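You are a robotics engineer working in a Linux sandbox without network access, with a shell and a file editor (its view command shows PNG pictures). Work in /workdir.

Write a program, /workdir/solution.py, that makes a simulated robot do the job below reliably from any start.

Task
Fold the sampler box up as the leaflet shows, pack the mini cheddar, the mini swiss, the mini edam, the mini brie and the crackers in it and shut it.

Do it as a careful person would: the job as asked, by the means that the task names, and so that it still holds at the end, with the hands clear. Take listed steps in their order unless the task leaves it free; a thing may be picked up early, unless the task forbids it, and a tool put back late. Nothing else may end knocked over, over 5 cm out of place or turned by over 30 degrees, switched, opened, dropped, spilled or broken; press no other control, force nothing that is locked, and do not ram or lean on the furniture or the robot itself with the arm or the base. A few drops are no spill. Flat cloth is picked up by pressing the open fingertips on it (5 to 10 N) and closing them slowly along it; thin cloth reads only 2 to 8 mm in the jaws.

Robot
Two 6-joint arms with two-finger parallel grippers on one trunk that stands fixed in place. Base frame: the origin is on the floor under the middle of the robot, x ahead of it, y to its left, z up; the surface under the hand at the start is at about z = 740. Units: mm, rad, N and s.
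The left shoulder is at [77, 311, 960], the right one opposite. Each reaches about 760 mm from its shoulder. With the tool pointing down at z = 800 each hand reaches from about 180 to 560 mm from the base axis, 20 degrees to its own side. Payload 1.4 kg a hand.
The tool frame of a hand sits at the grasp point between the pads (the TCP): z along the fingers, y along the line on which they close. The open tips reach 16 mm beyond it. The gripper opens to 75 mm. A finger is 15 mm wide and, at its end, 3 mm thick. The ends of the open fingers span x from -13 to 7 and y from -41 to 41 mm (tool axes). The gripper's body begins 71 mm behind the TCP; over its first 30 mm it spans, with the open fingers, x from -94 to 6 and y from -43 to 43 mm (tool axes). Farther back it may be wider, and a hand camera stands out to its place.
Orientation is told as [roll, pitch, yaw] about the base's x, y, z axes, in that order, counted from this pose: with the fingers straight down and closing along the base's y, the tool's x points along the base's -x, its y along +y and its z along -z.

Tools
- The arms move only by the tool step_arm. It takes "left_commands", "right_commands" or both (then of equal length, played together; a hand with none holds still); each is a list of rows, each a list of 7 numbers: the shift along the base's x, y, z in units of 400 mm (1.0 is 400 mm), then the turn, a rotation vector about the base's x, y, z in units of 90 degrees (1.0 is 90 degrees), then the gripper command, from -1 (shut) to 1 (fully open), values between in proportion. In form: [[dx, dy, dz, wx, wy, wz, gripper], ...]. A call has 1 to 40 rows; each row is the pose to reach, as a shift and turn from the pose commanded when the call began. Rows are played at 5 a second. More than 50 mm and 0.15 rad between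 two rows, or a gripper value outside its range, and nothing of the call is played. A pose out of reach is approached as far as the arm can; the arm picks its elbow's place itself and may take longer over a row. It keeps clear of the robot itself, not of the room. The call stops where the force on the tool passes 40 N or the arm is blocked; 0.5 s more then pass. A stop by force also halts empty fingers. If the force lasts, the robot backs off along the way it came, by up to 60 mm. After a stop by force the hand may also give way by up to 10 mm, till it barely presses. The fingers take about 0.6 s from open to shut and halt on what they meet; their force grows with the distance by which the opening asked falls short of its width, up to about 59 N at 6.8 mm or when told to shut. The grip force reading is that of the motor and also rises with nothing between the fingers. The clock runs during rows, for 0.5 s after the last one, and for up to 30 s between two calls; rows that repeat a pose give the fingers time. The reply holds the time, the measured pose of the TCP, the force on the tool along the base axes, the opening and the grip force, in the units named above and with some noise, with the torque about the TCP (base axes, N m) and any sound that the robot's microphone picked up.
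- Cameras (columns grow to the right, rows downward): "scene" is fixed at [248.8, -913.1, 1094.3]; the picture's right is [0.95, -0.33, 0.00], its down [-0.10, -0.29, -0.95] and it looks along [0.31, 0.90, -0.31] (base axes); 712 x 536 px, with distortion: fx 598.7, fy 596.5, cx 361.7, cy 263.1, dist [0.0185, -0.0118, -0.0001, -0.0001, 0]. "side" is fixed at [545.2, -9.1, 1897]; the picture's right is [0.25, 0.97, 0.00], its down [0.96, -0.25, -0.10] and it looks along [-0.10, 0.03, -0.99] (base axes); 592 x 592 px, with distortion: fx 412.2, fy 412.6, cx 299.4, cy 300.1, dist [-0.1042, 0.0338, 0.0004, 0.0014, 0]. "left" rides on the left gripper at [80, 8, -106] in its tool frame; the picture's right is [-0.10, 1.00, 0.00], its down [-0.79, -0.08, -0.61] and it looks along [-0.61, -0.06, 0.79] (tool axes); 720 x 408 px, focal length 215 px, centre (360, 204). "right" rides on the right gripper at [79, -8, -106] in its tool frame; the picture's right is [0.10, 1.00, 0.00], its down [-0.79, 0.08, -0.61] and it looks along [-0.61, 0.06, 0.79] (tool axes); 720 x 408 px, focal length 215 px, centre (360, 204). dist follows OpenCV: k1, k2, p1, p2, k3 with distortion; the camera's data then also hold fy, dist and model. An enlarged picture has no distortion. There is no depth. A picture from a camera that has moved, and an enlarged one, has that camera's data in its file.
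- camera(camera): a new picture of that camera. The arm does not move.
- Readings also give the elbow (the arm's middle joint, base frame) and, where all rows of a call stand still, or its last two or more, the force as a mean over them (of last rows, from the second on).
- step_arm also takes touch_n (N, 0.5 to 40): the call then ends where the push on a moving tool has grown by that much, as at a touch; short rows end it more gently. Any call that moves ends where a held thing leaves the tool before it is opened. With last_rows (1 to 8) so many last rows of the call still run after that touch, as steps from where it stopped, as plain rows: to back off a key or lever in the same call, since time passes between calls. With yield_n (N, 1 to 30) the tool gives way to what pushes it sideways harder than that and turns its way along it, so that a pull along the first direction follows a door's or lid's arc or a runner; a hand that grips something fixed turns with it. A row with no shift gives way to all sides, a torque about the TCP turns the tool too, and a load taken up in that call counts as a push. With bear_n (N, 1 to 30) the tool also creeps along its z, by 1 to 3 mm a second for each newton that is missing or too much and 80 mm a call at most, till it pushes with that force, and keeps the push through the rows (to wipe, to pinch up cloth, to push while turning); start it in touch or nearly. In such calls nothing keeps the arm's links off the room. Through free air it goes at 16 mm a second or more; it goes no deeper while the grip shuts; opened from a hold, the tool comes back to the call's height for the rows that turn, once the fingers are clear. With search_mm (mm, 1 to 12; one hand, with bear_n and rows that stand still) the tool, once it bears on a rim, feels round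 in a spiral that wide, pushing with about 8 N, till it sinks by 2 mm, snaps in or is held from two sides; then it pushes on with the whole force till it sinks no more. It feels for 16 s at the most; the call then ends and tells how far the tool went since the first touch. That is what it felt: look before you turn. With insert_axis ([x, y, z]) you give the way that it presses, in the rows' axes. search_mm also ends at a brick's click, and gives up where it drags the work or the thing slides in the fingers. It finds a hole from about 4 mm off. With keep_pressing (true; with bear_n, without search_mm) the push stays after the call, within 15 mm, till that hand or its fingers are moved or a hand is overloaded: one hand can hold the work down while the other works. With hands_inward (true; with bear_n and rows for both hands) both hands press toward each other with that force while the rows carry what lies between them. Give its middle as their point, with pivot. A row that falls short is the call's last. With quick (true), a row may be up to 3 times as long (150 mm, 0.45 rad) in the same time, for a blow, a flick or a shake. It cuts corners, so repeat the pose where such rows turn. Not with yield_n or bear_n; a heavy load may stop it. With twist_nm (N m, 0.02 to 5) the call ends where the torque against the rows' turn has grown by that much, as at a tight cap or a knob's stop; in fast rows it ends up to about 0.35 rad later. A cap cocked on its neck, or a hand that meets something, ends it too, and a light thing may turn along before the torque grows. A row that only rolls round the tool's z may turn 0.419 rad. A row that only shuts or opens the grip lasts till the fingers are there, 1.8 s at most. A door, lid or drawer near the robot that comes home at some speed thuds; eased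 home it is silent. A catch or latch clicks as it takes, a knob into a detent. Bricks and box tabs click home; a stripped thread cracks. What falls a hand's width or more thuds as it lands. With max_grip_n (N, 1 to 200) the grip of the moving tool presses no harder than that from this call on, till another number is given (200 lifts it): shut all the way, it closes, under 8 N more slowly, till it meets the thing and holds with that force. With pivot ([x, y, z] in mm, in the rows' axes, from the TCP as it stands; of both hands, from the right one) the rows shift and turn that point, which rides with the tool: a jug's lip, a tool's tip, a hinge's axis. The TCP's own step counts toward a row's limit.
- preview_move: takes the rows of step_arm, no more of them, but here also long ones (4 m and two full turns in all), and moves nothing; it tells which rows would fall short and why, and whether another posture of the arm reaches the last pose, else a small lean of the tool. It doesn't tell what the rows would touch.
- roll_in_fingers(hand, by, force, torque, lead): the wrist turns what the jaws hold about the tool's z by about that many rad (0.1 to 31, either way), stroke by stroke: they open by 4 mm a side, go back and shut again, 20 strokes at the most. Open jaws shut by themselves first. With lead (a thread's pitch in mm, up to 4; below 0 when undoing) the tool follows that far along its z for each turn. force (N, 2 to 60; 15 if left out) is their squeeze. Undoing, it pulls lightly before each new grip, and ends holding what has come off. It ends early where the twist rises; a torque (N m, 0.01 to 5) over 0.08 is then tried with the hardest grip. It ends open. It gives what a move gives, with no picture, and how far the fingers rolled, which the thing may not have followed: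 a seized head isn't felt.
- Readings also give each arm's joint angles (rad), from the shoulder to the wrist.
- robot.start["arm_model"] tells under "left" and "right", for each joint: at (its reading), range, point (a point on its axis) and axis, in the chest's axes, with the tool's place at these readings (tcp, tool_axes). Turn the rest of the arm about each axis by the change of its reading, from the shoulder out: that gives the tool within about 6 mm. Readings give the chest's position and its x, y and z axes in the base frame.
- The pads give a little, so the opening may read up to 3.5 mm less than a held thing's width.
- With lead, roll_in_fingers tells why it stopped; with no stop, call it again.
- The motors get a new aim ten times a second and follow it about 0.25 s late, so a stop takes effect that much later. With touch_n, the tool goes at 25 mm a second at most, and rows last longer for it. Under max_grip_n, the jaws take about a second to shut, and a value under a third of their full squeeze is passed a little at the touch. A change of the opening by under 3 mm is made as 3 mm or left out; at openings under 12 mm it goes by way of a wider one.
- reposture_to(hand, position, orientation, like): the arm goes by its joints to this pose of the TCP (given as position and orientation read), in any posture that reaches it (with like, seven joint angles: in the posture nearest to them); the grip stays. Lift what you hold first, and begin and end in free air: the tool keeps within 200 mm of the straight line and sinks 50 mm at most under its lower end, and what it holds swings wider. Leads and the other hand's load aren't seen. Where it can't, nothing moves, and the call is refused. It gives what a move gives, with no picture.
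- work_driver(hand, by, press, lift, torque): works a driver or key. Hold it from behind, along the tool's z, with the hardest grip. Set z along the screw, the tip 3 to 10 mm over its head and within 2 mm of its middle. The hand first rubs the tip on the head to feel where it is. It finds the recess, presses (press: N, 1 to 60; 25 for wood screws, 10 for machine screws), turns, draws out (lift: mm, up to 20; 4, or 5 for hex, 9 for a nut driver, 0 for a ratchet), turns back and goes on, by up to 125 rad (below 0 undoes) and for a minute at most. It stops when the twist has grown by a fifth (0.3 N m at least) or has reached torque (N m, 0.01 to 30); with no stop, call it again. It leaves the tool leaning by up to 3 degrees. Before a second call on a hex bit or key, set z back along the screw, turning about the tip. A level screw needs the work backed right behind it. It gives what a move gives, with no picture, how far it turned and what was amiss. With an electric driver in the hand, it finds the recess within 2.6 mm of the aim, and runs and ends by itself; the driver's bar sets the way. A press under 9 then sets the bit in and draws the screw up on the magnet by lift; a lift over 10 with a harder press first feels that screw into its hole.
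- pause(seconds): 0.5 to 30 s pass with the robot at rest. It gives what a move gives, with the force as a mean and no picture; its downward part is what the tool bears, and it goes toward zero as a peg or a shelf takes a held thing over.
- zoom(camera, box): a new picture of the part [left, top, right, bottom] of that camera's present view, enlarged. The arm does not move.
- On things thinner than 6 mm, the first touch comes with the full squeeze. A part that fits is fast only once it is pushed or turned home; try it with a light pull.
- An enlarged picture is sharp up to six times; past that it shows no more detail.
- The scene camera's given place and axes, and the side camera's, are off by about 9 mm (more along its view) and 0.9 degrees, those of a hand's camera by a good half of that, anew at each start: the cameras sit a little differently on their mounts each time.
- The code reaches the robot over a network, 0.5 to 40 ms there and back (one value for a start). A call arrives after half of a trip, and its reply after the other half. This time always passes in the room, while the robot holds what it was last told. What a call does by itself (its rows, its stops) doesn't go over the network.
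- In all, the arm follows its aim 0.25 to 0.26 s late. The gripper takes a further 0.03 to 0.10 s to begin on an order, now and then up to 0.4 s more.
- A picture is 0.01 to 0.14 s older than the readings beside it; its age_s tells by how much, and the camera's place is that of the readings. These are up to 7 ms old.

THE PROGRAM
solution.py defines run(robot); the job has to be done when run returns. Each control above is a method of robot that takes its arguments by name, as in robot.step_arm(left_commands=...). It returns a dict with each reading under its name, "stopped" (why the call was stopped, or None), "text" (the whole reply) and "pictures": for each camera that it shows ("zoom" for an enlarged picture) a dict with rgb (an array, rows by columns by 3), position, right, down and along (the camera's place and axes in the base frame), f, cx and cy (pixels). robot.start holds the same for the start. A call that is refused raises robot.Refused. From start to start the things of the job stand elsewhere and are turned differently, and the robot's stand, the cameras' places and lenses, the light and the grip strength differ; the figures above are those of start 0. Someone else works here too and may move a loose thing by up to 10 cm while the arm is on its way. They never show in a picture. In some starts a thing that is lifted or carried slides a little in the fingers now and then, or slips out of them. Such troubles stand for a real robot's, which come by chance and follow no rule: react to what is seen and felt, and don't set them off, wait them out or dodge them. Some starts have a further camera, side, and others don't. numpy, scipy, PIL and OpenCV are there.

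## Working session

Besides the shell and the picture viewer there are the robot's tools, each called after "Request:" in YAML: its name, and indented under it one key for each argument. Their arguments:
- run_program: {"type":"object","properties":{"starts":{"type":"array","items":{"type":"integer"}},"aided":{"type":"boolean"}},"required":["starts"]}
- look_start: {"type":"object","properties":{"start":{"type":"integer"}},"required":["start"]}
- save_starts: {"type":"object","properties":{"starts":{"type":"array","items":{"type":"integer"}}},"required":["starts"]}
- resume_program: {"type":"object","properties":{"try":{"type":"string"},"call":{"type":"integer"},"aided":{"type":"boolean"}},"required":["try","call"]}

Start 0 reads:
time_s: 0.0
left_position: [331.1, 516.2, 951.2]
left_orientation: [0.017, -0.009, 0.012]
left_contact_force: [-0.2, 0.1, -0.6]
left_torque: [-0.01, 0.04, -0.01]
left_finger_gap: 74.9
left_finger_force: 0.0
left_joint angles: [-0.597, 0.414, 0.0, 1.438, 1.272, 1.581, -0.586]
left_elbow: [164.1, 370.9, 1201.9]
right_position: [296.6, -143.3, 999.5]
right_orientation: [0.002, 0.026, 0.012]
right_contact_force: [0.3, -0.7, -0.1]
right_torque: [0.02, 0.01, 0.0]
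right_finger_gap: 74.9
right_finger_force: 0.1
right_joint angles: [0.503, 0.211, 0.0, 1.518, 1.435, 1.555, 0.49]
right_elbow: [126.0, -263.9, 1218.0]
chest position: [-0.2, -0.0, 960.1]
chest axes: [[1.0, 0.0004, 0.0], [-0.0004, 1.0, 0.0], [0.0, 0.0, 1.0]]
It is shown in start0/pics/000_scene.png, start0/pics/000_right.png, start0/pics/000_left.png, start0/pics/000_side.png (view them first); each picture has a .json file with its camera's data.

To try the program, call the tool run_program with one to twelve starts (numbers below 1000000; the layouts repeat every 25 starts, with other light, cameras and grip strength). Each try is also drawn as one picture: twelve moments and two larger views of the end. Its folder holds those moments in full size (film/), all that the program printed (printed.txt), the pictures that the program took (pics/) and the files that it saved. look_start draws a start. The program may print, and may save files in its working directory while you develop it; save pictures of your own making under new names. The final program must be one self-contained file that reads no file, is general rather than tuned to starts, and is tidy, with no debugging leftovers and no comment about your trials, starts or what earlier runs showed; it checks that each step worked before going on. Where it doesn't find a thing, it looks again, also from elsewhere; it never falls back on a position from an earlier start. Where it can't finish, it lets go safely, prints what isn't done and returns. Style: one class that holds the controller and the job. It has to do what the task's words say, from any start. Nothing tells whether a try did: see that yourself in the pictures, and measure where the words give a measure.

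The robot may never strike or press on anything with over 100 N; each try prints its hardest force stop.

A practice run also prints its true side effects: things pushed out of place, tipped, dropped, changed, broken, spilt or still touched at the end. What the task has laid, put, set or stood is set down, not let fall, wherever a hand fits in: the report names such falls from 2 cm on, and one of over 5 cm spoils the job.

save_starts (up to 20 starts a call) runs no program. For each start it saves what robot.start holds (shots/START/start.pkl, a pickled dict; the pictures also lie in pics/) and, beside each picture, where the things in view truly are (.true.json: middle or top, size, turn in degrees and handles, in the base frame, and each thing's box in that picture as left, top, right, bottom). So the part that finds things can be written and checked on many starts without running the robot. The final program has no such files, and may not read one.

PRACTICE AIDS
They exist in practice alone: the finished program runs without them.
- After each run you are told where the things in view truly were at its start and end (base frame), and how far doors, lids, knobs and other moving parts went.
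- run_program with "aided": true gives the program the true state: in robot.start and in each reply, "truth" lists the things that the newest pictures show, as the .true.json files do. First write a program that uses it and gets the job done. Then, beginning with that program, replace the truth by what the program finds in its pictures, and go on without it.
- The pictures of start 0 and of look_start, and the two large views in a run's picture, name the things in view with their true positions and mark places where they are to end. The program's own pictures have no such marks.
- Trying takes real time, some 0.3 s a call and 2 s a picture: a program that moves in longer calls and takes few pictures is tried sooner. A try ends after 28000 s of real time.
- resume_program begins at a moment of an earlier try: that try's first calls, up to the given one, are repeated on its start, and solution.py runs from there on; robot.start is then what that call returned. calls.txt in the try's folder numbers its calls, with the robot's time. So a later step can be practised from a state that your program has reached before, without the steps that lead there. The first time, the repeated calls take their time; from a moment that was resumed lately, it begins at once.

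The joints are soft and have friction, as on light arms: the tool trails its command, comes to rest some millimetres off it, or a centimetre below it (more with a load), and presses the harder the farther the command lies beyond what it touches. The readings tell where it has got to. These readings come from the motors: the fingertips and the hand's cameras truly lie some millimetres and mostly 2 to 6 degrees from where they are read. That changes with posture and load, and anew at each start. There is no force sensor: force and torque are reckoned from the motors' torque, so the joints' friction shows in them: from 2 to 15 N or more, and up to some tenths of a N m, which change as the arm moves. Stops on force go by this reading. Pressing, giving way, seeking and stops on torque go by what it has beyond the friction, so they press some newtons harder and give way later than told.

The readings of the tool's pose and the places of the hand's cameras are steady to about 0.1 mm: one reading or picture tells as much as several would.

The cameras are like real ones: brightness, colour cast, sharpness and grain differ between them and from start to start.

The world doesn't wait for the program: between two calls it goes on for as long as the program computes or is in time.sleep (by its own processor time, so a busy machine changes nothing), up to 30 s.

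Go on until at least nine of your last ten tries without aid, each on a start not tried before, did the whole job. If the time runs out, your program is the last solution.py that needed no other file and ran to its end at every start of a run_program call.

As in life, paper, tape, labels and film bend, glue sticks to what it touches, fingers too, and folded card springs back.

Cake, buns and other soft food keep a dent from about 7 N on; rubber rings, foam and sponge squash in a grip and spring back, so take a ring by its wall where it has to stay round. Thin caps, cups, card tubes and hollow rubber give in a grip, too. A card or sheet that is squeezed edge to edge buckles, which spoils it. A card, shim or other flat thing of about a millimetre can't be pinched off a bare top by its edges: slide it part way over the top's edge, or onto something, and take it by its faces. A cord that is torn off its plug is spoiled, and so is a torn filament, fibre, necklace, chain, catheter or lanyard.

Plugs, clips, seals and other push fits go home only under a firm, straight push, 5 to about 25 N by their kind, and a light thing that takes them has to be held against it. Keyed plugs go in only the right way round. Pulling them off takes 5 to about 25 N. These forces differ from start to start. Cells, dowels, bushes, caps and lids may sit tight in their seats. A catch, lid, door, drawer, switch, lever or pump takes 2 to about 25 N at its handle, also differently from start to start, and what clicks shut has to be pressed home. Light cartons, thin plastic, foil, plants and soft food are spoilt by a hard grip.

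```bash
cd /workdir; ls -laR . | head -50; nproc; free -g; python3 -c "import sys; print(sys.version)"; pip list 2>/dev/null | head -50
```

```text
.:
total 16
drwxr-xr-x  4 agent agent 4096 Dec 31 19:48 .
drwxr-xr-x 22 root  root  4096 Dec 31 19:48 ..
drwxr-xr-x  2 agent agent 4096 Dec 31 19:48 pics
drwxr-xr-x  3 agent agent 4096 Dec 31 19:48 start0

./pics:
total 8
drwxr-xr-x 2 agent agent 4096 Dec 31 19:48 .
drwxr-xr-x 4 agent agent 4096 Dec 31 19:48 ..

./start0:
total 12
drwxr-xr-x 3 agent agent 4096 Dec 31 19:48 .
drwxr-xr-x 4 agent agent 4096 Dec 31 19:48 ..
drwxr-xr-x 2 agent agent 4096 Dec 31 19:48 pics

./start0/pics:
total 1864
drwxr-xr-x 2 agent agent   4096 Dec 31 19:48 .
drwxr-xr-x 3 agent agent   4096 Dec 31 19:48 ..
-rw-r--r-- 1 agent agent    196 Jan  1  1970 000_left.json
-rw-r--r-- 1 agent agent 421081 Jan  1  1970 000_left.png
-rw-r--r-- 1 agent agent    195 Jan  1  1970 000_right.json
-rw-r--r-- 1 agent agent 431995 Jan  1  1970 000_right.png
-rw-r--r-- 1 agent agent    276 Jan  1  1970 000_scene.json
-rw-r--r-- 1 agent agent 557015 Jan  1  1970 000_scene.png
-rw-r--r-- 1 agent agent    272 Jan  1  1970 000_side.json
-rw-r--r-- 1 agent agent 467546 Jan  1  1970 000_side.png
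2
               total        used        free      shared  buff/cache   available
Mem:               3           0           3           0           0           3
Swap:              0           0           0
3.13.15 (main, Aug  5 2026, 12:25:43) [GCC 15.3.0]
```

View /workdir/start0/pics/000_scene.png

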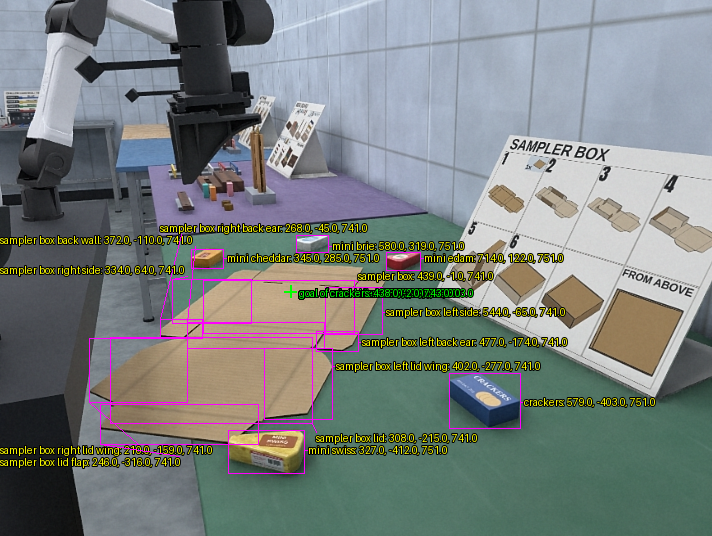

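View /workdir/start0/pics/000_side.png

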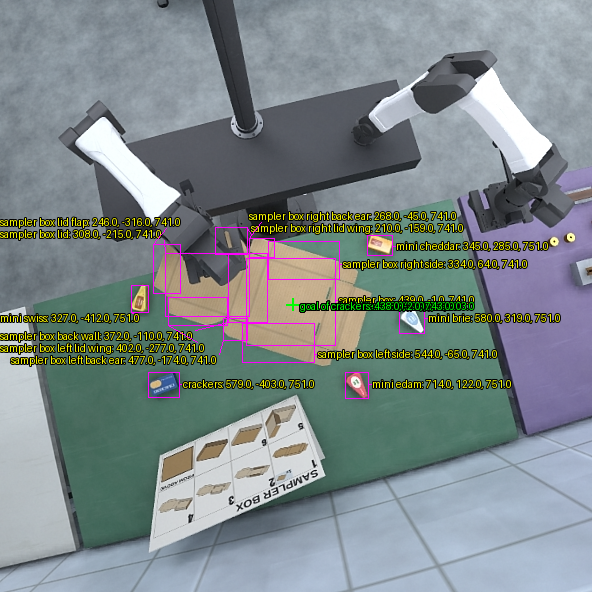

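View /workdir/start0/pics/000_left.png

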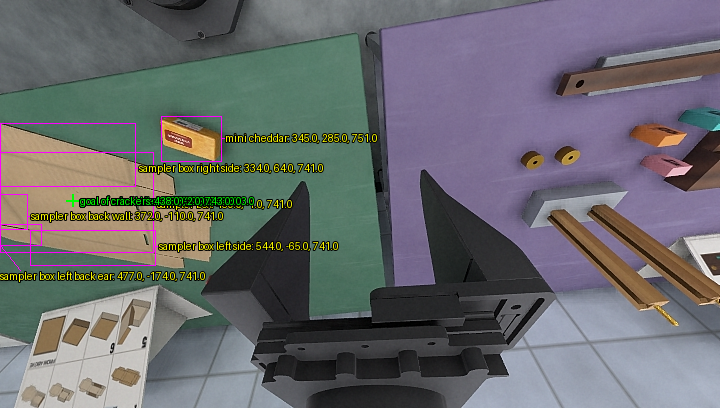

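View /workdir/start0/pics/000_right.png

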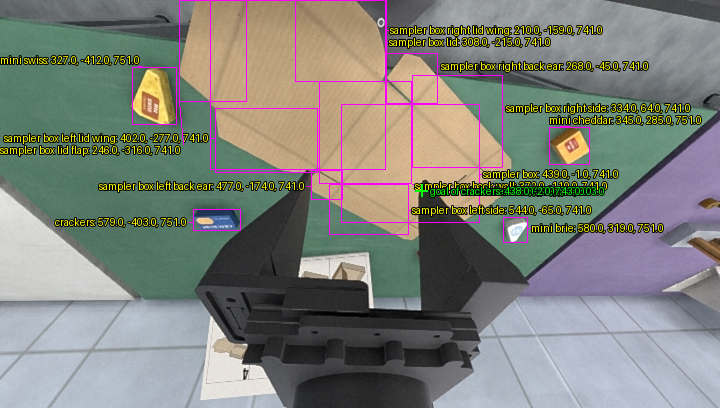

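Request:
save_starts:
  starts: [0,1,2,3,4,5,6,7,8,9,10,11]

```text
shots/0: start.pkl, pics/000_scene.true.json, pics/000_right.true.json, pics/000_left.true.json, pics/000_side.true.json
shots/1: start.pkl, pics/000_scene.true.json, pics/000_right.true.json, pics/000_left.true.json, pics/000_side.true.json
shots/2: start.pkl, pics/000_scene.true.json, pics/000_right.true.json, pics/000_left.true.json, pics/000_side.true.json
shots/3: start.pkl, pics/000_scene.true.json, pics/000_right.true.json, pics/000_left.true.json, pics/000_side.true.json
shots/4: start.pkl, pics/000_scene.true.json, pics/000_right.true.json, pics/000_left.true.json, pics/000_side.true.json
shots/5: start.pkl, pics/000_scene.true.json, pics/000_right.true.json, pics/000_left.true.json, pics/000_side.true.json
shots/6: start.pkl, pics/000_scene.true.json, pics/000_right.true.json, pics/000_left.true.json, pics/000_side.true.json
shots/7: start.pkl, pics/000_scene.true.json, pics/000_right.true.json, pics/000_left.true.json, pics/000_side.true.json
shots/8: start.pkl, pics/000_scene.true.json, pics/000_right.true.json, pics/000_left.true.json, pics/000_side.true.json
shots/9: start.pkl, pics/000_scene.true.json, pics/000_right.true.json, pics/000_left.true.json, pics/000_side.true.json
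shots/10: start.pkl, pics/000_scene.true.json, pics/000_right.true.json, pics/000_left.true.json, pics/000_side.true.json
shots/11: start.pkl, pics/000_scene.true.json, pics/000_right.true.json, pics/000_left.true.json, pics/000_side.true.json
```

```bash
cd /workdir; cat start0/pics/*.json; python3 -c "
import numpy, scipy, cv2, PIL; print(numpy.__version__, scipy.__version__, cv2.__version__, PIL.__version__)
import importlib.util as u
for m in ['matplotlib','skimage','sklearn','torch','numba','mujoco']: print(m, u.find_spec(m) is not None)"
```

```text
{"position": [249.8, 521.2, 1056.9], "right": [0.0868, 0.9961, 0.0176], "down": [0.7824, -0.0791, 0.6177], "along": [0.6166, -0.0399, -0.7863], "f": 215.4, "cx": 360.0, "cy": 204.0, "age_s": 0.05}{"position": [219.5, -152.2, 1108.5], "right": [-0.1073, 0.9942, 0.0043], "down": [0.8029, 0.0841, 0.59], "along": [0.5863, 0.0668, -0.8074], "f": 215.4, "cx": 360.0, "cy": 204.0, "age_s": 0.044}{"position": [248.8, -913.1, 1094.3], "right": [0.9457, -0.325, 0.0], "down": [-0.1004, -0.2921, -0.9511], "along": [0.3091, 0.8995, -0.3089], "f": 598.7, "cx": 361.7, "cy": 263.1, "fy": 596.5, "dist": [0.0185, -0.0118, -0.0001, -0.0001, 0], "model": "radial", "age_s": 0.093}{"position": [545.2, -9.1, 1897.0], "right": [0.2495, 0.9684, 0.0], "down": [0.9634, -0.2482, -0.1016], "along": [-0.0984, 0.0253, -0.9948], "f": 412.2, "cx": 299.4, "cy": 300.1, "fy": 412.6, "dist": [-0.1042, 0.0338, 0.0004, 0.0014, 0], "model": "radial", "age_s": 0.091}2.3.5 1.16.1 4.12.0 12.3.0
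matplotlib False
skimage False
sklearn False
torch False
numba False
mujoco True
```

```bash
cd /workdir; ls shots/0 shots/0/pics; cat shots/0/pics/000_side.true.json; echo; python3 -c "
import pickle
s=pickle.load(open('shots/0/start.pkl','rb'))
for k,v in s.items():
    if k=='pictures':
        for c,p in v.items(): print(c,{a:(b if a!='rgb' else b.shape) for a,b in p.items()})
    else: print(k, v)
"
```

```text
shots/0:
pics
start.pkl

shots/0/pics:
000_left.json
000_left.png
000_left.true.json
000_right.json
000_right.png
000_right.true.json
000_scene.json
000_scene.png
000_scene.true.json
000_side.json
000_side.png
000_side.true.json
{"time_s": 0.0, "things": [{"name": "sampler box", "centre": [439.0, -1.0, 741.0], "size": [193.0, 203.0, 3.0], "yaw": 148.0, "tilt": 0, "foot_top_z": [740.0, 743.0], "box": [246, 258, 335, 345]}, {"name": "mini cheddar", "centre": [345.0, 285.0, 751.0], "size": [66.0, 40.0, 22.0], "yaw": -123.0, "tilt": 0, "foot_top_z": [740.0, 762.0], "box": [367, 235, 392, 255]}, {"name": "sampler box inside", "top": [438.0, -2.0, 743.0], "size": [166.0, 166.0], "yaw": 148.0}, {"name": "mini swiss", "centre": [327.0, -412.0, 751.0], "size": [75.0, 48.0, 22.0], "yaw": -27.0, "tilt": 0, "foot_top_z": [740.0, 762.0], "box": [131, 285, 148, 312]}, {"name": "mini edam", "centre": [714.0, 122.0, 751.0], "size": [75.0, 48.0, 22.0], "yaw": -161.0, "tilt": 0, "foot_top_z": [740.0, 762.0], "box": [345, 372, 368, 398]}, {"name": "mini brie", "centre": [580.0, 319.0, 751.0], "size": [75.0, 50.0, 22.0], "yaw": -156.0, "tilt": 0, "foot_top_z": [740.0, 762.0], "box": [399, 308, 424, 333]}, {"name": "crackers", "centre": [579.0, -403.0, 751.0], "size": [75.0, 42.0, 22.0], "yaw": -84.0, "tilt": 0, "foot_top_z": [740.0, 762.0], "box": [148, 372, 179, 397]}, {"name":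 "sampler box back wall", "centre": [372.0, -110.0, 741.0], "moves": "turns", "axis": [-0.85, 0.52, 0.0], "pivot": [386.0, -87.0, 741.0], "now": -0.0, "shut_open": [90.0, 0.0], "box": [228, 253, 267, 322]}, {"name": "sampler box lid", "centre": [308.0, -215.0, 741.0], "moves": "turns", "axis": [-0.85, 0.52, 0.0], "pivot": [358.0, -132.0, 741.0], "now": 0.0, "shut_open": [90.0, 0.0], "box": [165, 253, 249, 316]}, {"name": "sampler box right lid wing", "centre": [210.0, -159.0, 741.0], "handles": [[190.0, -161.0, 741.0]], "moves": "turns", "axis": [0.52, 0.85, 0.0], "pivot": [229.0, -167.0, 741.0], "now": 0.0, "shut_open": [90.0, 0.0], "box": [215, 227, 247, 254]}, {"name": "sampler box right back ear", "centre": [268.0, -45.0, 741.0], "handles": [[259.0, -66.0, 741.0]], "moves": "turns", "axis": [-0.85, 0.52, 0.0], "pivot": [282.0, -20.0, 741.0], "now": 0.0, "shut_open": [90.0, 0.0], "box": [249, 238, 274, 257]}, {"name": "sampler box left lid wing", "centre": [402.0, -277.0, 741.0], "handles": [[409.0, -296.0, 741.0]], "moves": "turns", "axis": [-0.52, -0.85, 0.0], "pivot": [386.0, -263.0, 741.0], "now": 0.0, "shut_open": [90.0, 0.0], "box": [168, 297, 227, 325]}, {"name": "sampler box lid flap", "centre": [246.0, -316.0, 741.0], "handles": [[238.0, -328.0, 741.0]], "moves": "turns", "axis": [-0.85, 0.52, 0.0], "pivot": [257.0, -297.0, 741.0], "now": 0.0, "shut_open": [90.0, 0.0], "box": [153, 244, 180, 293]}, {"name": "sampler box left back ear", "centre": [477.0, -174.0, 741.0], "handles": [[456.0, -188.0, 741.0]], "moves": "turns", "axis": [-0.85, 0.52, 0.0], "pivot": [493.0, -149.0, 741.0], "now": 0.0, "shut_open": [90.0, 0.0], "box": [223, 318, 247, 340]}, {"name": "sampler box right side", "centre": [334.0, 64.0, 741.0], "moves": "turns", "axis": [0.52, 0.85, 0.0],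 "pivot": [357.0, 50.0, 741.0], "now": 0.0, "shut_open": [90.0, 0.0], "box": [268, 241, 339, 279]}, {"name": "sampler box left side", "centre": [544.0, -65.0, 741.0], "moves": "turns", "axis": [-0.52, -0.85, 0.0], "pivot": [521.0, -51.0, 741.0], "now": 0.0, "shut_open": [90.0, 0.0], "box": [242, 323, 314, 362]}]}
stopped None
text time_s: 0.0
left_position: [331.1, 516.2, 951.2]
left_orientation: [0.017, -0.009, 0.012]
left_contact_force: [-0.2, 0.1, -0.6]
left_torque: [-0.01, 0.04, -0.01]
left_finger_gap: 74.9
left_finger_force: 0.0
left_joint angles: [-0.597, 0.414, 0.0, 1.438, 1.272, 1.581, -0.586]
left_elbow: [164.1, 370.9, 1201.9]
right_position: [296.6, -143.3, 999.5]
right_orientation: [0.002, 0.026, 0.012]
right_contact_force: [0.3, -0.7, -0.1]
right_torque: [0.02, 0.01, 0.0]
right_finger_gap: 74.9
right_finger_force: 0.1
right_joint angles: [0.503, 0.211, 0.0, 1.518, 1.435, 1.555, 0.49]
right_elbow: [126.0, -263.9, 1218.0]
chest position: [-0.2, -0.0, 960.1]
chest axes: [[1.0, 0.0004, 0.0], [-0.0004, 1.0, 0.0], [0.0, 0.0, 1.0]]
time_s 0.0
left_position [331.1, 516.2, 951.2]
left_orientation [0.017, -0.009, 0.012]
left_contact_force [-0.2, 0.1, -0.6]
left_torque [-0.01, 0.04, -0.01]
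left_finger_gap 74.9
left_finger_force 0.0
left_joint angles [-0.597, 0.414, 0.0, 1.438, 1.272, 1.581, -0.586]
left_elbow [164.1, 370.9, 1201.9]
right_position [296.6, -143.3, 999.5]
right_orientation [0.002, 0.026, 0.012]
right_contact_force [0.3, -0.7, -0.1]
right_torque [0.02, 0.01, 0.0]
right_finger_gap 74.9
right_finger_force 0.1
right_joint angles [0.503, 0.211, 0.0, 1.518, 1.435, 1.555, 0.49]
right_elbow [126.0, -263.9, 1218.0]
chest position [-0.2, -0.0, 960.1]
chest axes [[1.0, 0.0004, 0.0], [-0.0004, 1.0, 0.0], [0.0, 0.0, 1.0]]
scene {'position': array([ 248.8, -913.1, 1094.3]), 'right': array([ 0.9457, -0.325 ,  0.    ]), 'down': array([-0.1004, -0.2921, -0.9511]), 'along': array([ 0.3091,  0.8995, -0.3089]), 'f': 598.7, 'cx': 361.7, 'cy': 263.1, 'fy': 596.5, 'dist': array([ 0.0185, -0.0118, -0.0001, -0.0001,  0.    ]), 'model': 'radial', 'age_s': 0.093, 'rgb': (536, 712, 3)}
right {'position': array([ 219.5, -152.2, 1108.5]), 'right': array([-0.1073,  0.9942,  0.0043]), 'down': array([0.8029, 0.0841, 0.59  ]), 'along': array([ 0.5863,  0.0668, -0.8074]), 'f': 215.4, 'cx': 360.0, 'cy': 204.0, 'age_s': 0.044, 'rgb': (408, 720, 3)}
left {'position': array([ 249.8,  521.2, 1056.9]), 'right': array([0.0868, 0.9961, 0.0176]), 'down': array([ 0.7824, -0.0791,  0.6177]), 'along': array([ 0.6166, -0.0399, -0.7863]), 'f': 215.4, 'cx': 360.0, 'cy': 204.0, 'age_s': 0.05, 'rgb': (408, 720, 3)}
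side {'position': array([ 545.2,   -9.1, 1897. ]), 'right': array([0.2495, 0.9684, 0.    ]), 'down': array([ 0.9634, -0.2482, -0.1016]), 'along': array([-0.0984,  0.0253, -0.9948]), 'f': 412.2, 'cx': 299.4, 'cy': 300.1, 'fy': 412.6, 'dist': array([-0.1042,  0.0338,  0.0004,  0.0014,  0.    ]), 'model': 'radial', 'age_s': 0.091, 'rgb': (592, 592, 3)}
arm_model {'left': {'at': [-0.59778, 0.41329, 0.0, 1.43745, 1.27322, 1.5804, -0.58573], 'range': [[-2.58309, 3.01942], [-1.53589, 2.05949], [0.0, 0.0], [0.03491, 3.05433], [-1.53589, 1.53589], [0.03491, 3.10669], [-2.05949, 2.05949]], 'point': [[60.0, 300.0, -40.9], [76.5, 311.2, 0.0], [76.5, 311.2, 0.0], [164.2, 370.9, 241.8], [372.5, 512.7, 231.8], [406.2, 535.7, 158.5], [373.9, 514.1, 122.5]], 'axis': [[0.0, 0.0, -1.0], [-0.5628, 0.8266, 0.0], [0.0, 0.0, 0.0], [-0.5628, 0.8266, 0.0], [-0.5628, 0.8266, 0.0], [0.8265, 0.5627, 0.0178], [-0.0093, -0.0179, 0.9998]], 'slides': [False, False, False, False, False, False, False], 'tcp': [331.1, 516.0, -8.9], 'tool_axes': [[-0.9999, -0.0121, -0.0095], [-0.0122, 0.9998, 0.0178], [0.0093, 0.0179, -0.9998]]}, 'right': {'at': [0.50265, 0.21206, 0.0, 1.51756, 1.43466, 1.55579, 0.49131], 'range': [[-2.58309, 3.01942], [-1.53589, 2.05949], [0.0, 0.0], [0.03491, 3.05433], [-1.53589, 1.53589], [0.03491, 3.10669], [-2.05949, 2.05949]], 'point': [[60.0, -300.0, -40.9], [77.5, -290.3, 0.0], [77.5, -290.3, 0.0], [126.2, -263.6, 258.1], [346.5, -142.5, 278.6], [379.6, -124.3, 203.7], [344.1, -143.2, 169.3]], 'axis': [[0.0, 0.0, 1.0], [-0.4818, 0.8763, 0.0], [0.0, 0.0, 0.0], [-0.4818, 0.8763, 0.0], [-0.4818, 0.8763, 0.0], [-0.8761, -0.4816, 0.0226], [-0.027, 0.0023, -0.9996]], 'slides': [False, False, False, False, False, False, False], 'tcp': [296.6, -143.4, 39.6], 'tool_axes': [[-0.9996, -0.0113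, 0.027], [-0.0112, 0.9999, 0.0026], [-0.027, 0.0023, -0.9996]]}}
```

```bash
cd /workdir; mkdir -p dev; cat > dev/montage.py <<'E'
import sys, cv2, numpy as np
def montage(files, cols, w=None, labels=None):
    ims=[cv2.imread(f) if isinstance(f,str) else f for f in files]
    if w is None: w=ims[0].shape[1]
    ims=[cv2.resize(i,(w,int(i.shape[0]*w/i.shape[1])),interpolation=cv2.INTER_AREA if w<i.shape[1] else cv2.INTER_CUBIC) for i in ims]
    h=max(i.shape[0] for i in ims)
    rows=(len(ims)+cols-1)//cols
    out=np.zeros((rows*h,cols*w,3),np.uint8)
    for k,i in enumerate(ims):
        i=i.copy()
        if labels: cv2.putText(i,str(labels[k]),(4,16),cv2.FONT_HERSHEY_SIMPLEX,0.5,(0,255,255),1)
        out[k//cols*h:k//cols*h+i.shape[0],k%cols*w:k%cols*w+w]=i
    return out
if __name__=='__main__':
    out,cols,w=sys.argv[1],int(sys.argv[2]),int(sys.argv[3])
    fs=sys.argv[4:]
    cv2.imwrite(out,montage(fs,cols,w,[f[-28:] for f in fs]))
E
python3 dev/montage.py dev/m.png 4 480 $(for i in 0 1 2 3 4 5 6 7 8 9 10 11; do echo shots/$i/pics/000_scene.png; done)
python3 dev/montage.py dev/m2.png 4 480 $(for i in 0 1 2 3 4 5 6 7 8 9 10 11; do echo shots/$i/pics/000_side.png; done)
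```

```text
(no output)
```

View /workdir/dev/m.png

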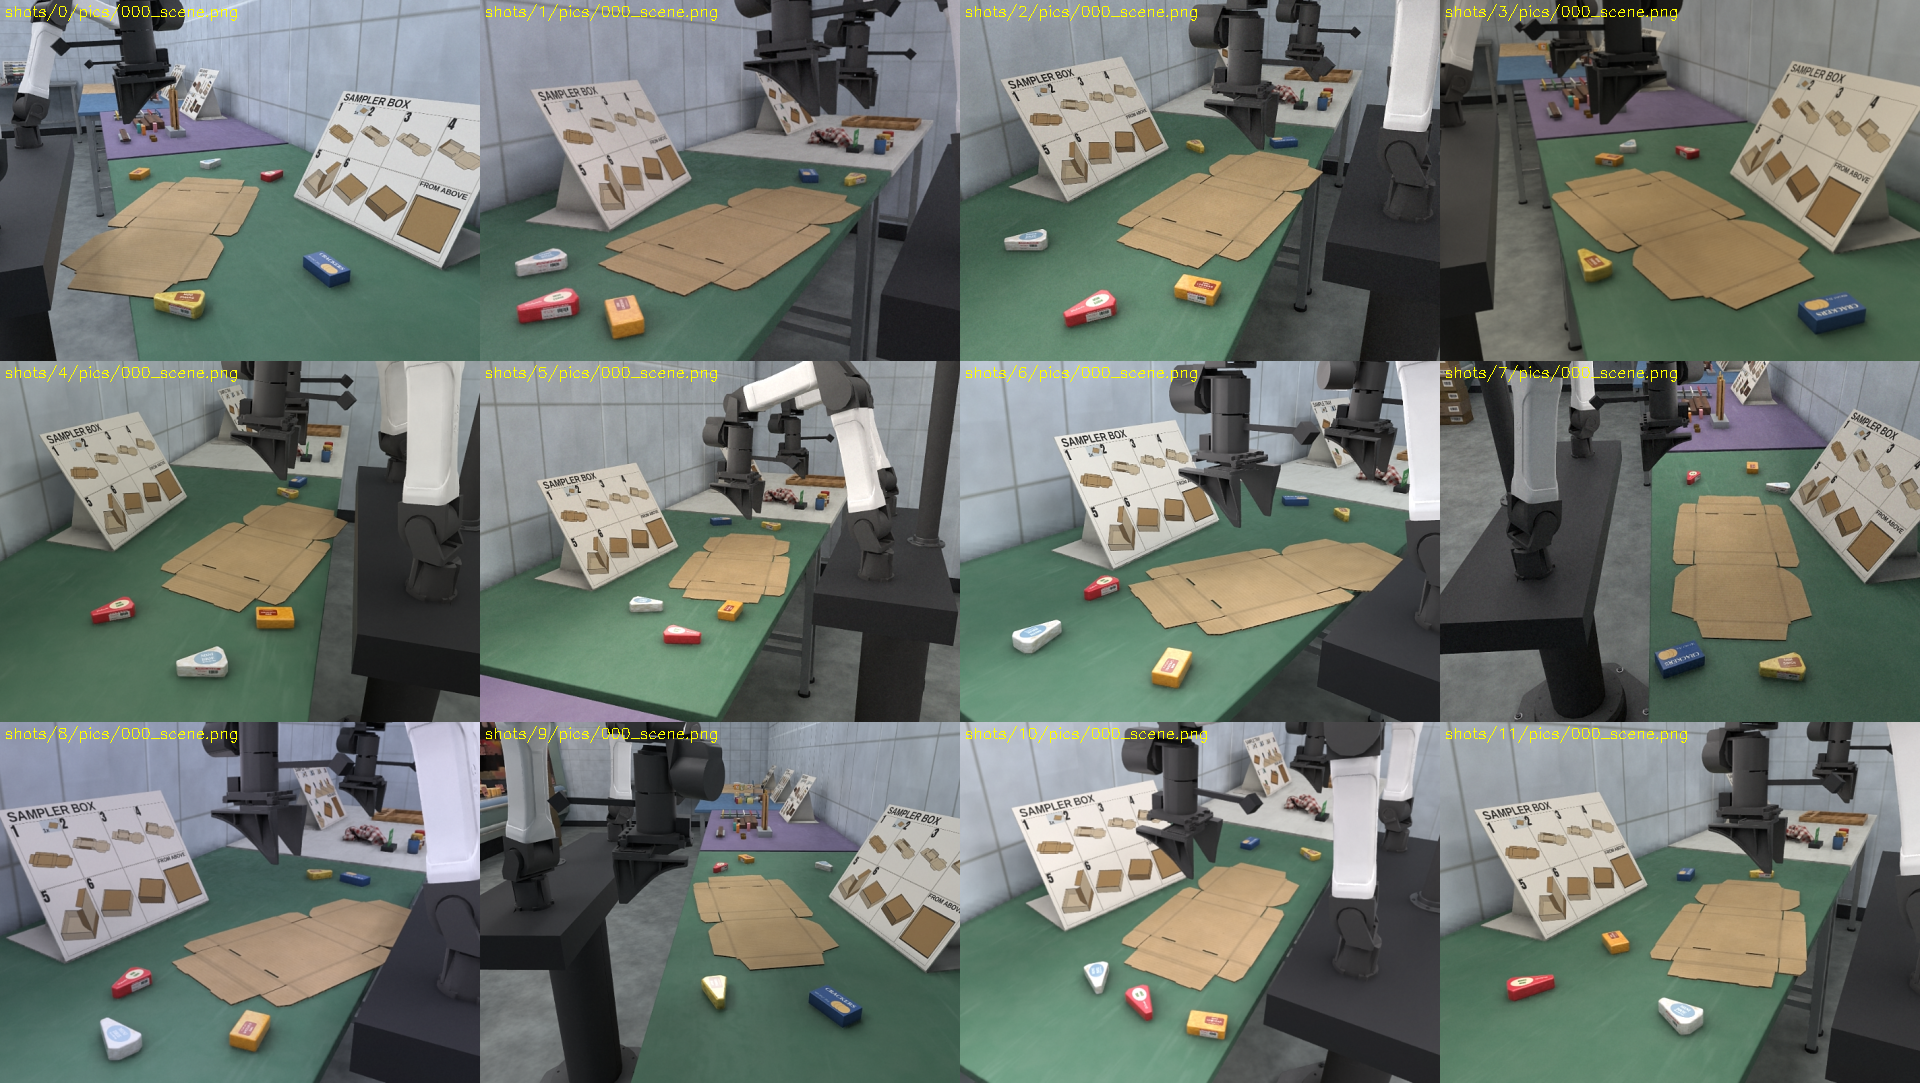

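View /workdir/dev/m2.png

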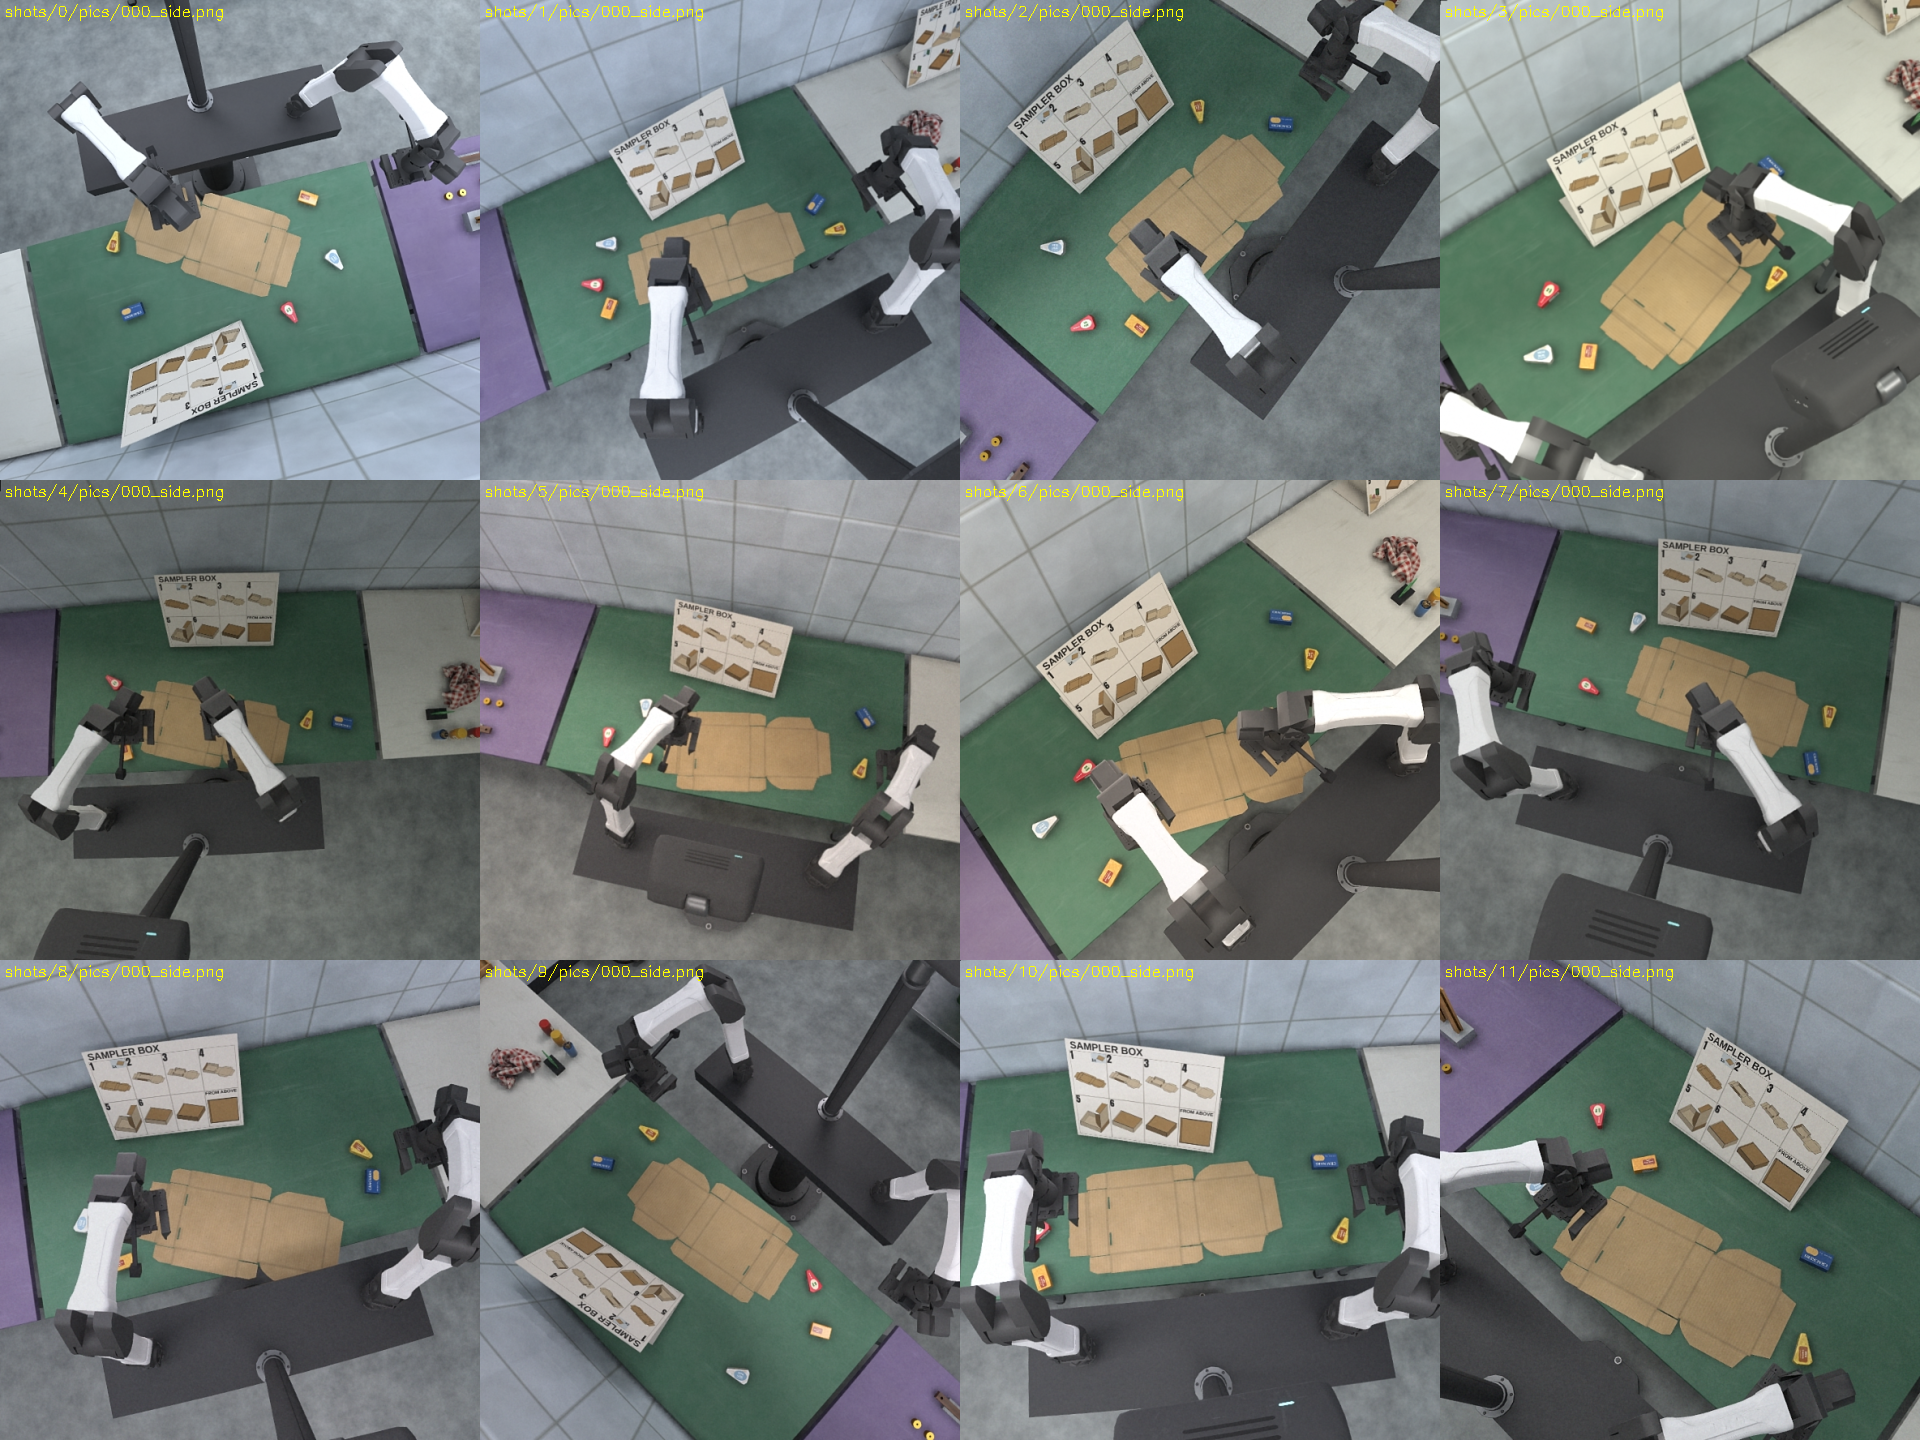

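Request:
save_starts:
  starts: [12,13,14,15,16,17,18,19,20,21,22,23,24]

```text
shots/12: start.pkl, pics/000_scene.true.json, pics/000_right.true.json, pics/000_left.true.json, pics/000_side.true.json
shots/13: start.pkl, pics/000_scene.true.json, pics/000_right.true.json, pics/000_left.true.json, pics/000_side.true.json
shots/14: start.pkl, pics/000_scene.true.json, pics/000_right.true.json, pics/000_left.true.json, pics/000_side.true.json
shots/15: start.pkl, pics/000_scene.true.json, pics/000_right.true.json, pics/000_left.true.json, pics/000_side.true.json
shots/16: start.pkl, pics/000_scene.true.json, pics/000_right.true.json, pics/000_left.true.json, pics/000_side.true.json
shots/17: start.pkl, pics/000_scene.true.json, pics/000_right.true.json, pics/000_left.true.json, pics/000_side.true.json
shots/18: start.pkl, pics/000_scene.true.json, pics/000_right.true.json, pics/000_left.true.json, pics/000_side.true.json
shots/19: start.pkl, pics/000_scene.true.json, pics/000_right.true.json, pics/000_left.true.json, pics/000_side.true.json
shots/20: start.pkl, pics/000_scene.true.json, pics/000_right.true.json, pics/000_left.true.json, pics/000_side.true.json
shots/21: start.pkl, pics/000_scene.true.json, pics/000_right.true.json, pics/000_left.true.json, pics/000_side.true.json
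shots/22: start.pkl, pics/000_scene.true.json, pics/000_right.true.json, pics/000_left.true.json, pics/000_side.true.json
shots/23: start.pkl, pics/000_scene.true.json, pics/000_right.true.json, pics/000_left.true.json, pics/000_side.true.json
shots/24: start.pkl, pics/000_scene.true.json, pics/000_right.true.json, pics/000_left.true.json, pics/000_side.true.json
```

```bash
cd /workdir; cat > solution.py <<'E'
import numpy as np, pickle
def proj(c,p):
    d=np.array(p)-c['position']; z=d@c['along']
    return c['cx']+c['f']*(d@c['right'])/z, c['cy']+c['f']*(d@c['down'])/z
def run(robot):
    print(robot.start['text'])
    print(robot.start.get('truth'))
    print([m for m in dir(robot) if not m.startswith('_')])
    for b in ([0,130,160,250],[150,130,310,250],[40,230,200,370],[170,200,330,340],[0,120,330,380]):
        r=robot.zoom(camera='scene',box=b)
        print(r['text'], {k:(v if k!='rgb' else v.shape) for k,v in r['pictures']['zoom'].items()})
    r=robot.zoom(camera='scene',box=[230,280,640,520])
    r=robot.zoom(camera='side',box=[160,230,430,420])
    r=robot.step_arm(right_commands=[[0,0,0.05,0,0,0,1]])
    print(r['text']); print(r.keys(), r['pictures'].keys())
E
```

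```text
(no output)
```

Request:
run_program:
  starts: [8]
  aided: true

```text
start 8: the program ran to its end; ended at 1 s after 8 calls; force stops 0; side effects: none; picture: runs/003_start8/film.png
truly, at the start (base frame, mm): sampler box middle [376.0, 71.0, 741.0], turned 155.0 degrees; mini cheddar middle [320.0, 360.0, 751.0], turned 96.0 degrees; sampler box inside top [375.0, 70.0, 743.0], turned 155.0 degrees; mini swiss middle [484.0, -437.0, 751.0], turned 38.0 degrees; mini edam middle [554.0, 335.0, 751.0], turned -91.0 degrees; mini brie middle [475.0, 460.0, 751.0], turned 157.0 degrees; crackers middle [380.0, -440.0, 751.0], turned -18.0 degrees; sampler box right front ear middle [317.0, 238.0, 741.0], turned to -0.0 degrees (shut 90.0, open 0.0); sampler box front wall middle [429.0, 188.0, 741.0], turned to -0.0 degrees (shut 90.0, open 0.0); sampler box wall top middle [442.0, 215.0, 741.0], turned to -0.0 degrees (shut 90.0, open 0.0); sampler box right side middle [264.0, 123.0, 741.0], turned to 0.0 degrees (shut 90.0, open 0.0); sampler box inner wall middle [454.0, 242.0, 741.0], turned to -0.0 degrees (shut 90.0, open 0.0); sampler box left front ear middle [541.0, 136.0, 741.0], turned to -0.0 degrees (shut 90.0, open 0.0); sampler box lid flap middle [222.0, -265.0, 741.0], turned to 0.0 degrees (shut 90.0, open 0.0); sampler box right back ear middle [211.0, 6.0, 741.0], turned to 0.0 degrees (shut 90.0, open 0.0); sampler box left side middle [488.0, 20.0, 741.0], turned to 0.0 degrees (shut 90.0, open 0.0)
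truly, at the end (base frame, mm): sampler box middle [376.0, 71.0, 741.0], turned 155.0 degrees; mini cheddar middle [320.0, 360.0, 751.0], turned 96.0 degrees; sampler box inside top [375.0, 70.0, 743.0], turned 155.0 degrees; mini swiss middle [484.0, -437.0, 751.0], turned 38.0 degrees; mini edam middle [554.0, 335.0, 751.0], turned -91.0 degrees; mini brie middle [475.0, 460.0, 751.0], turned 157.0 degrees; crackers middle [380.0, -440.0, 751.0], turned -18.0 degrees; sampler box right front ear middle [317.0, 238.0, 741.0], turned to -0.0 degrees (shut 90.0, open 0.0); sampler box front wall middle [429.0, 188.0, 741.0], turned to -0.0 degrees (shut 90.0, open 0.0); sampler box wall top middle [442.0, 215.0, 741.0], turned to -0.0 degrees (shut 90.0, open 0.0); sampler box right side middle [264.0, 123.0, 741.0], turned to 0.0 degrees (shut 90.0, open 0.0); sampler box inner wall middle [454.0, 242.0, 741.0], turned to -0.0 degrees (shut 90.0, open 0.0); sampler box left front ear middle [541.0, 136.0, 741.0], turned to -0.0 degrees (shut 90.0, open 0.0); sampler box lid flap middle [222.0, -265.0, 741.0], turned to 0.0 degrees (shut 90.0, open 0.0); sampler box right back ear middle [211.0, 6.0, 741.0], turned to 0.0 degrees (shut 90.0, open 0.0); sampler box left side middle [488.0, 20.0, 741.0], turned to 0.0 degrees (shut 90.0, open 0.0)
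truly, parts that move: sampler box right front ear turns from 90 (shut) to 0 (open) degrees: -0 at the start, -0 to -0 on the way, -0 at the end; sampler box front wall turns from 90 (shut) to 0 (open) degrees: -0 at the start, -0 to -0 on the way, -0 at the end; sampler box wall top turns from 90 (shut) to 0 (open) degrees: -0 at the start, -0 to -0 on the way, -0 at the end; sampler box right side turns from 90 (shut) to 0 (open) degrees: 0 at the start, 0 to 0 on the way, 0 at the end; sampler box inner wall turns from 90 (shut) to 0 (open) degrees: -0 at the start, -0 to -0 on the way, -0 at the end; sampler box left front ear turns from 90 (shut) to 0 (open) degrees: -0 at the start, -0 to -0 on the way, -0 at the end; sampler box lid flap turns from 90 (shut) to 0 (open) degrees: 0 at the start, 0 to 0 on the way, 0 at the end; sampler box right back ear turns from 90 (shut) to 0 (open) degrees: 0 at the start, 0 to 0 on the way, 0 at the end
7.2, 'age_s': 0.015, 'rgb': (539, 712, 3)}
4.46 times; it has an f, cx and cy of its own {'position': array([  70.8,  874.9, 1141. ]), 'right': array([-0.8907, -0.4546,  0.    ]), 'down': array([-0.1575,  0.3086, -0.9381]), 'along': array([ 0.4264, -0.8355, -0.3465]), 'f': 3165.4, 'cx': 942.4, 'cy': 596.1, 'age_s': 0.022, 'rgb': (539, 712, 3)}
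3.84 times; it has an f, cx and cy of its own {'position': array([  70.8,  874.9, 1141. ]), 'right': array([-0.8907, -0.4546,  0.    ]), 'down': array([-0.1575,  0.3086, -0.9381]), 'along': array([ 0.4264, -0.8355, -0.3465]), 'f': 2725.5, 'cx': 1281.4, 'cy': 127.3, 'age_s': 0.019, 'rgb': (539, 712, 3)}
3.84 times; it has an f, cx and cy of its own {'position': array([  70.8,  874.9, 1141. ]), 'right': array([-0.8907, -0.4546,  0.    ]), 'down': array([-0.1575,  0.3086, -0.9381]), 'along': array([ 0.4264, -0.8355, -0.3465]), 'f': 2722.3, 'cx': 783.8, 'cy': 242.8, 'age_s': 0.039, 'rgb': (539, 712, 3)}
2.07 times; it has an f, cx and cy of its own {'position': array([  70.8,  874.9, 1141. ]), 'right': array([-0.8907, -0.4546,  0.    ]), 'down': array([-0.1575,  0.3086, -0.9381]), 'along': array([ 0.4264, -0.8355, -0.3465]), 'f': 1466.3, 'cx': 751.3, 'cy': 296.4, 'age_s': 0.045, 'rgb': (539, 712, 3)}
time_s: 1.0
left_position: [334.2, 209.9, 981.2]
left_orientation: [-0.012, -0.005, -0.011]
left_contact_force: [0.2, 0.7, 0.1]
left_torque: [-0.03, 0.0, -0.01]
left_finger_gap: 74.9
left_finger_force: 0.0
left_joint angles: [0.272, 0.216, 0.0, 1.58, 1.339, 1.56, 0.26]
left_elbow: [134.0, 279.1, 1217.8]
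right_position: [354.3, -483.2, 964.5]
right_orientation: [-0.023, -0.014, -0.017]
right_contact_force: [-1.6, 0.5, -0.2]
right_torque: [-0.01, -0.03, 0.01]
right_finger_gap: 74.9
right_finger_force: 0.1
right_joint angles: [-0.492, 0.417, 0.0, 1.377, 1.325, 1.585, -0.475]
right_elbow: [172.2, -360.1, 1201.0]
right joints allow a turn about the tool's z of: [2.618, -1.571]
chest position: [0.2, 0.1, 959.9]
chest axes: [[1.0, 0.0, 0.0], [0.0, 1.0, 0.0], [0.0, 0.0, 1.0]]
dict_keys(['stopped', 'text', 'time_s', 'left_position', 'left_orientation', 'left_contact_force', 'left_torque', 'left_finger_gap', 'left_finger_force', 'left_joint angles', 'left_elbow', 'right_position', 'right_orientation', 'right_contact_force', 'right_torque', 'right_finger_gap', 'right_finger_force', 'right_joint angles', 'right_elbow', "right joints allow a turn about the tool's z of", 'chest position', 'chest axes', 'truth', 'pictures']) dict_keys([])
```

```bash
cd /workdir; ls -R runs/003_start8; cat runs/003_start8/calls.txt; grep -o "\['.*\]$" runs/003_start8/printed.txt | head; cd runs/003_start8/pics; python3 ../../../dev/montage.py ../../../dev/m.png 2 900 $(ls *zoom.png | head -4)
```

```text
runs/003_start8:
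calls.txt
film
film.png
pics
printed.txt
solution.py

runs/003_start8/film:
00_0s.png
01_0s.png
02_0s.png
03_0s.png
04_0s.png
05_0s.png
06_1s.png
07_1s.png
08_1s.png
09_1s.png
10_1s.png
11_1s.png

runs/003_start8/pics:
000_left.json
000_left.png
000_right.json
000_right.png
000_scene.json
000_scene.png
000_side.json
000_side.png
001_zoom.json
001_zoom.png
002_zoom.json
002_zoom.png
003_zoom.json
003_zoom.png
004_zoom.json
004_zoom.png
005_zoom.json
005_zoom.png
006_zoom.json
006_zoom.png
007_zoom.json
007_zoom.png
1 0.1 s zoom
2 0.1 s zoom
3 0.1 s zoom
4 0.1 s zoom
5 0.2 s zoom
6 0.2 s zoom
7 0.2 s zoom
8 1.0 s step_arm
['Refused', 'start']
```

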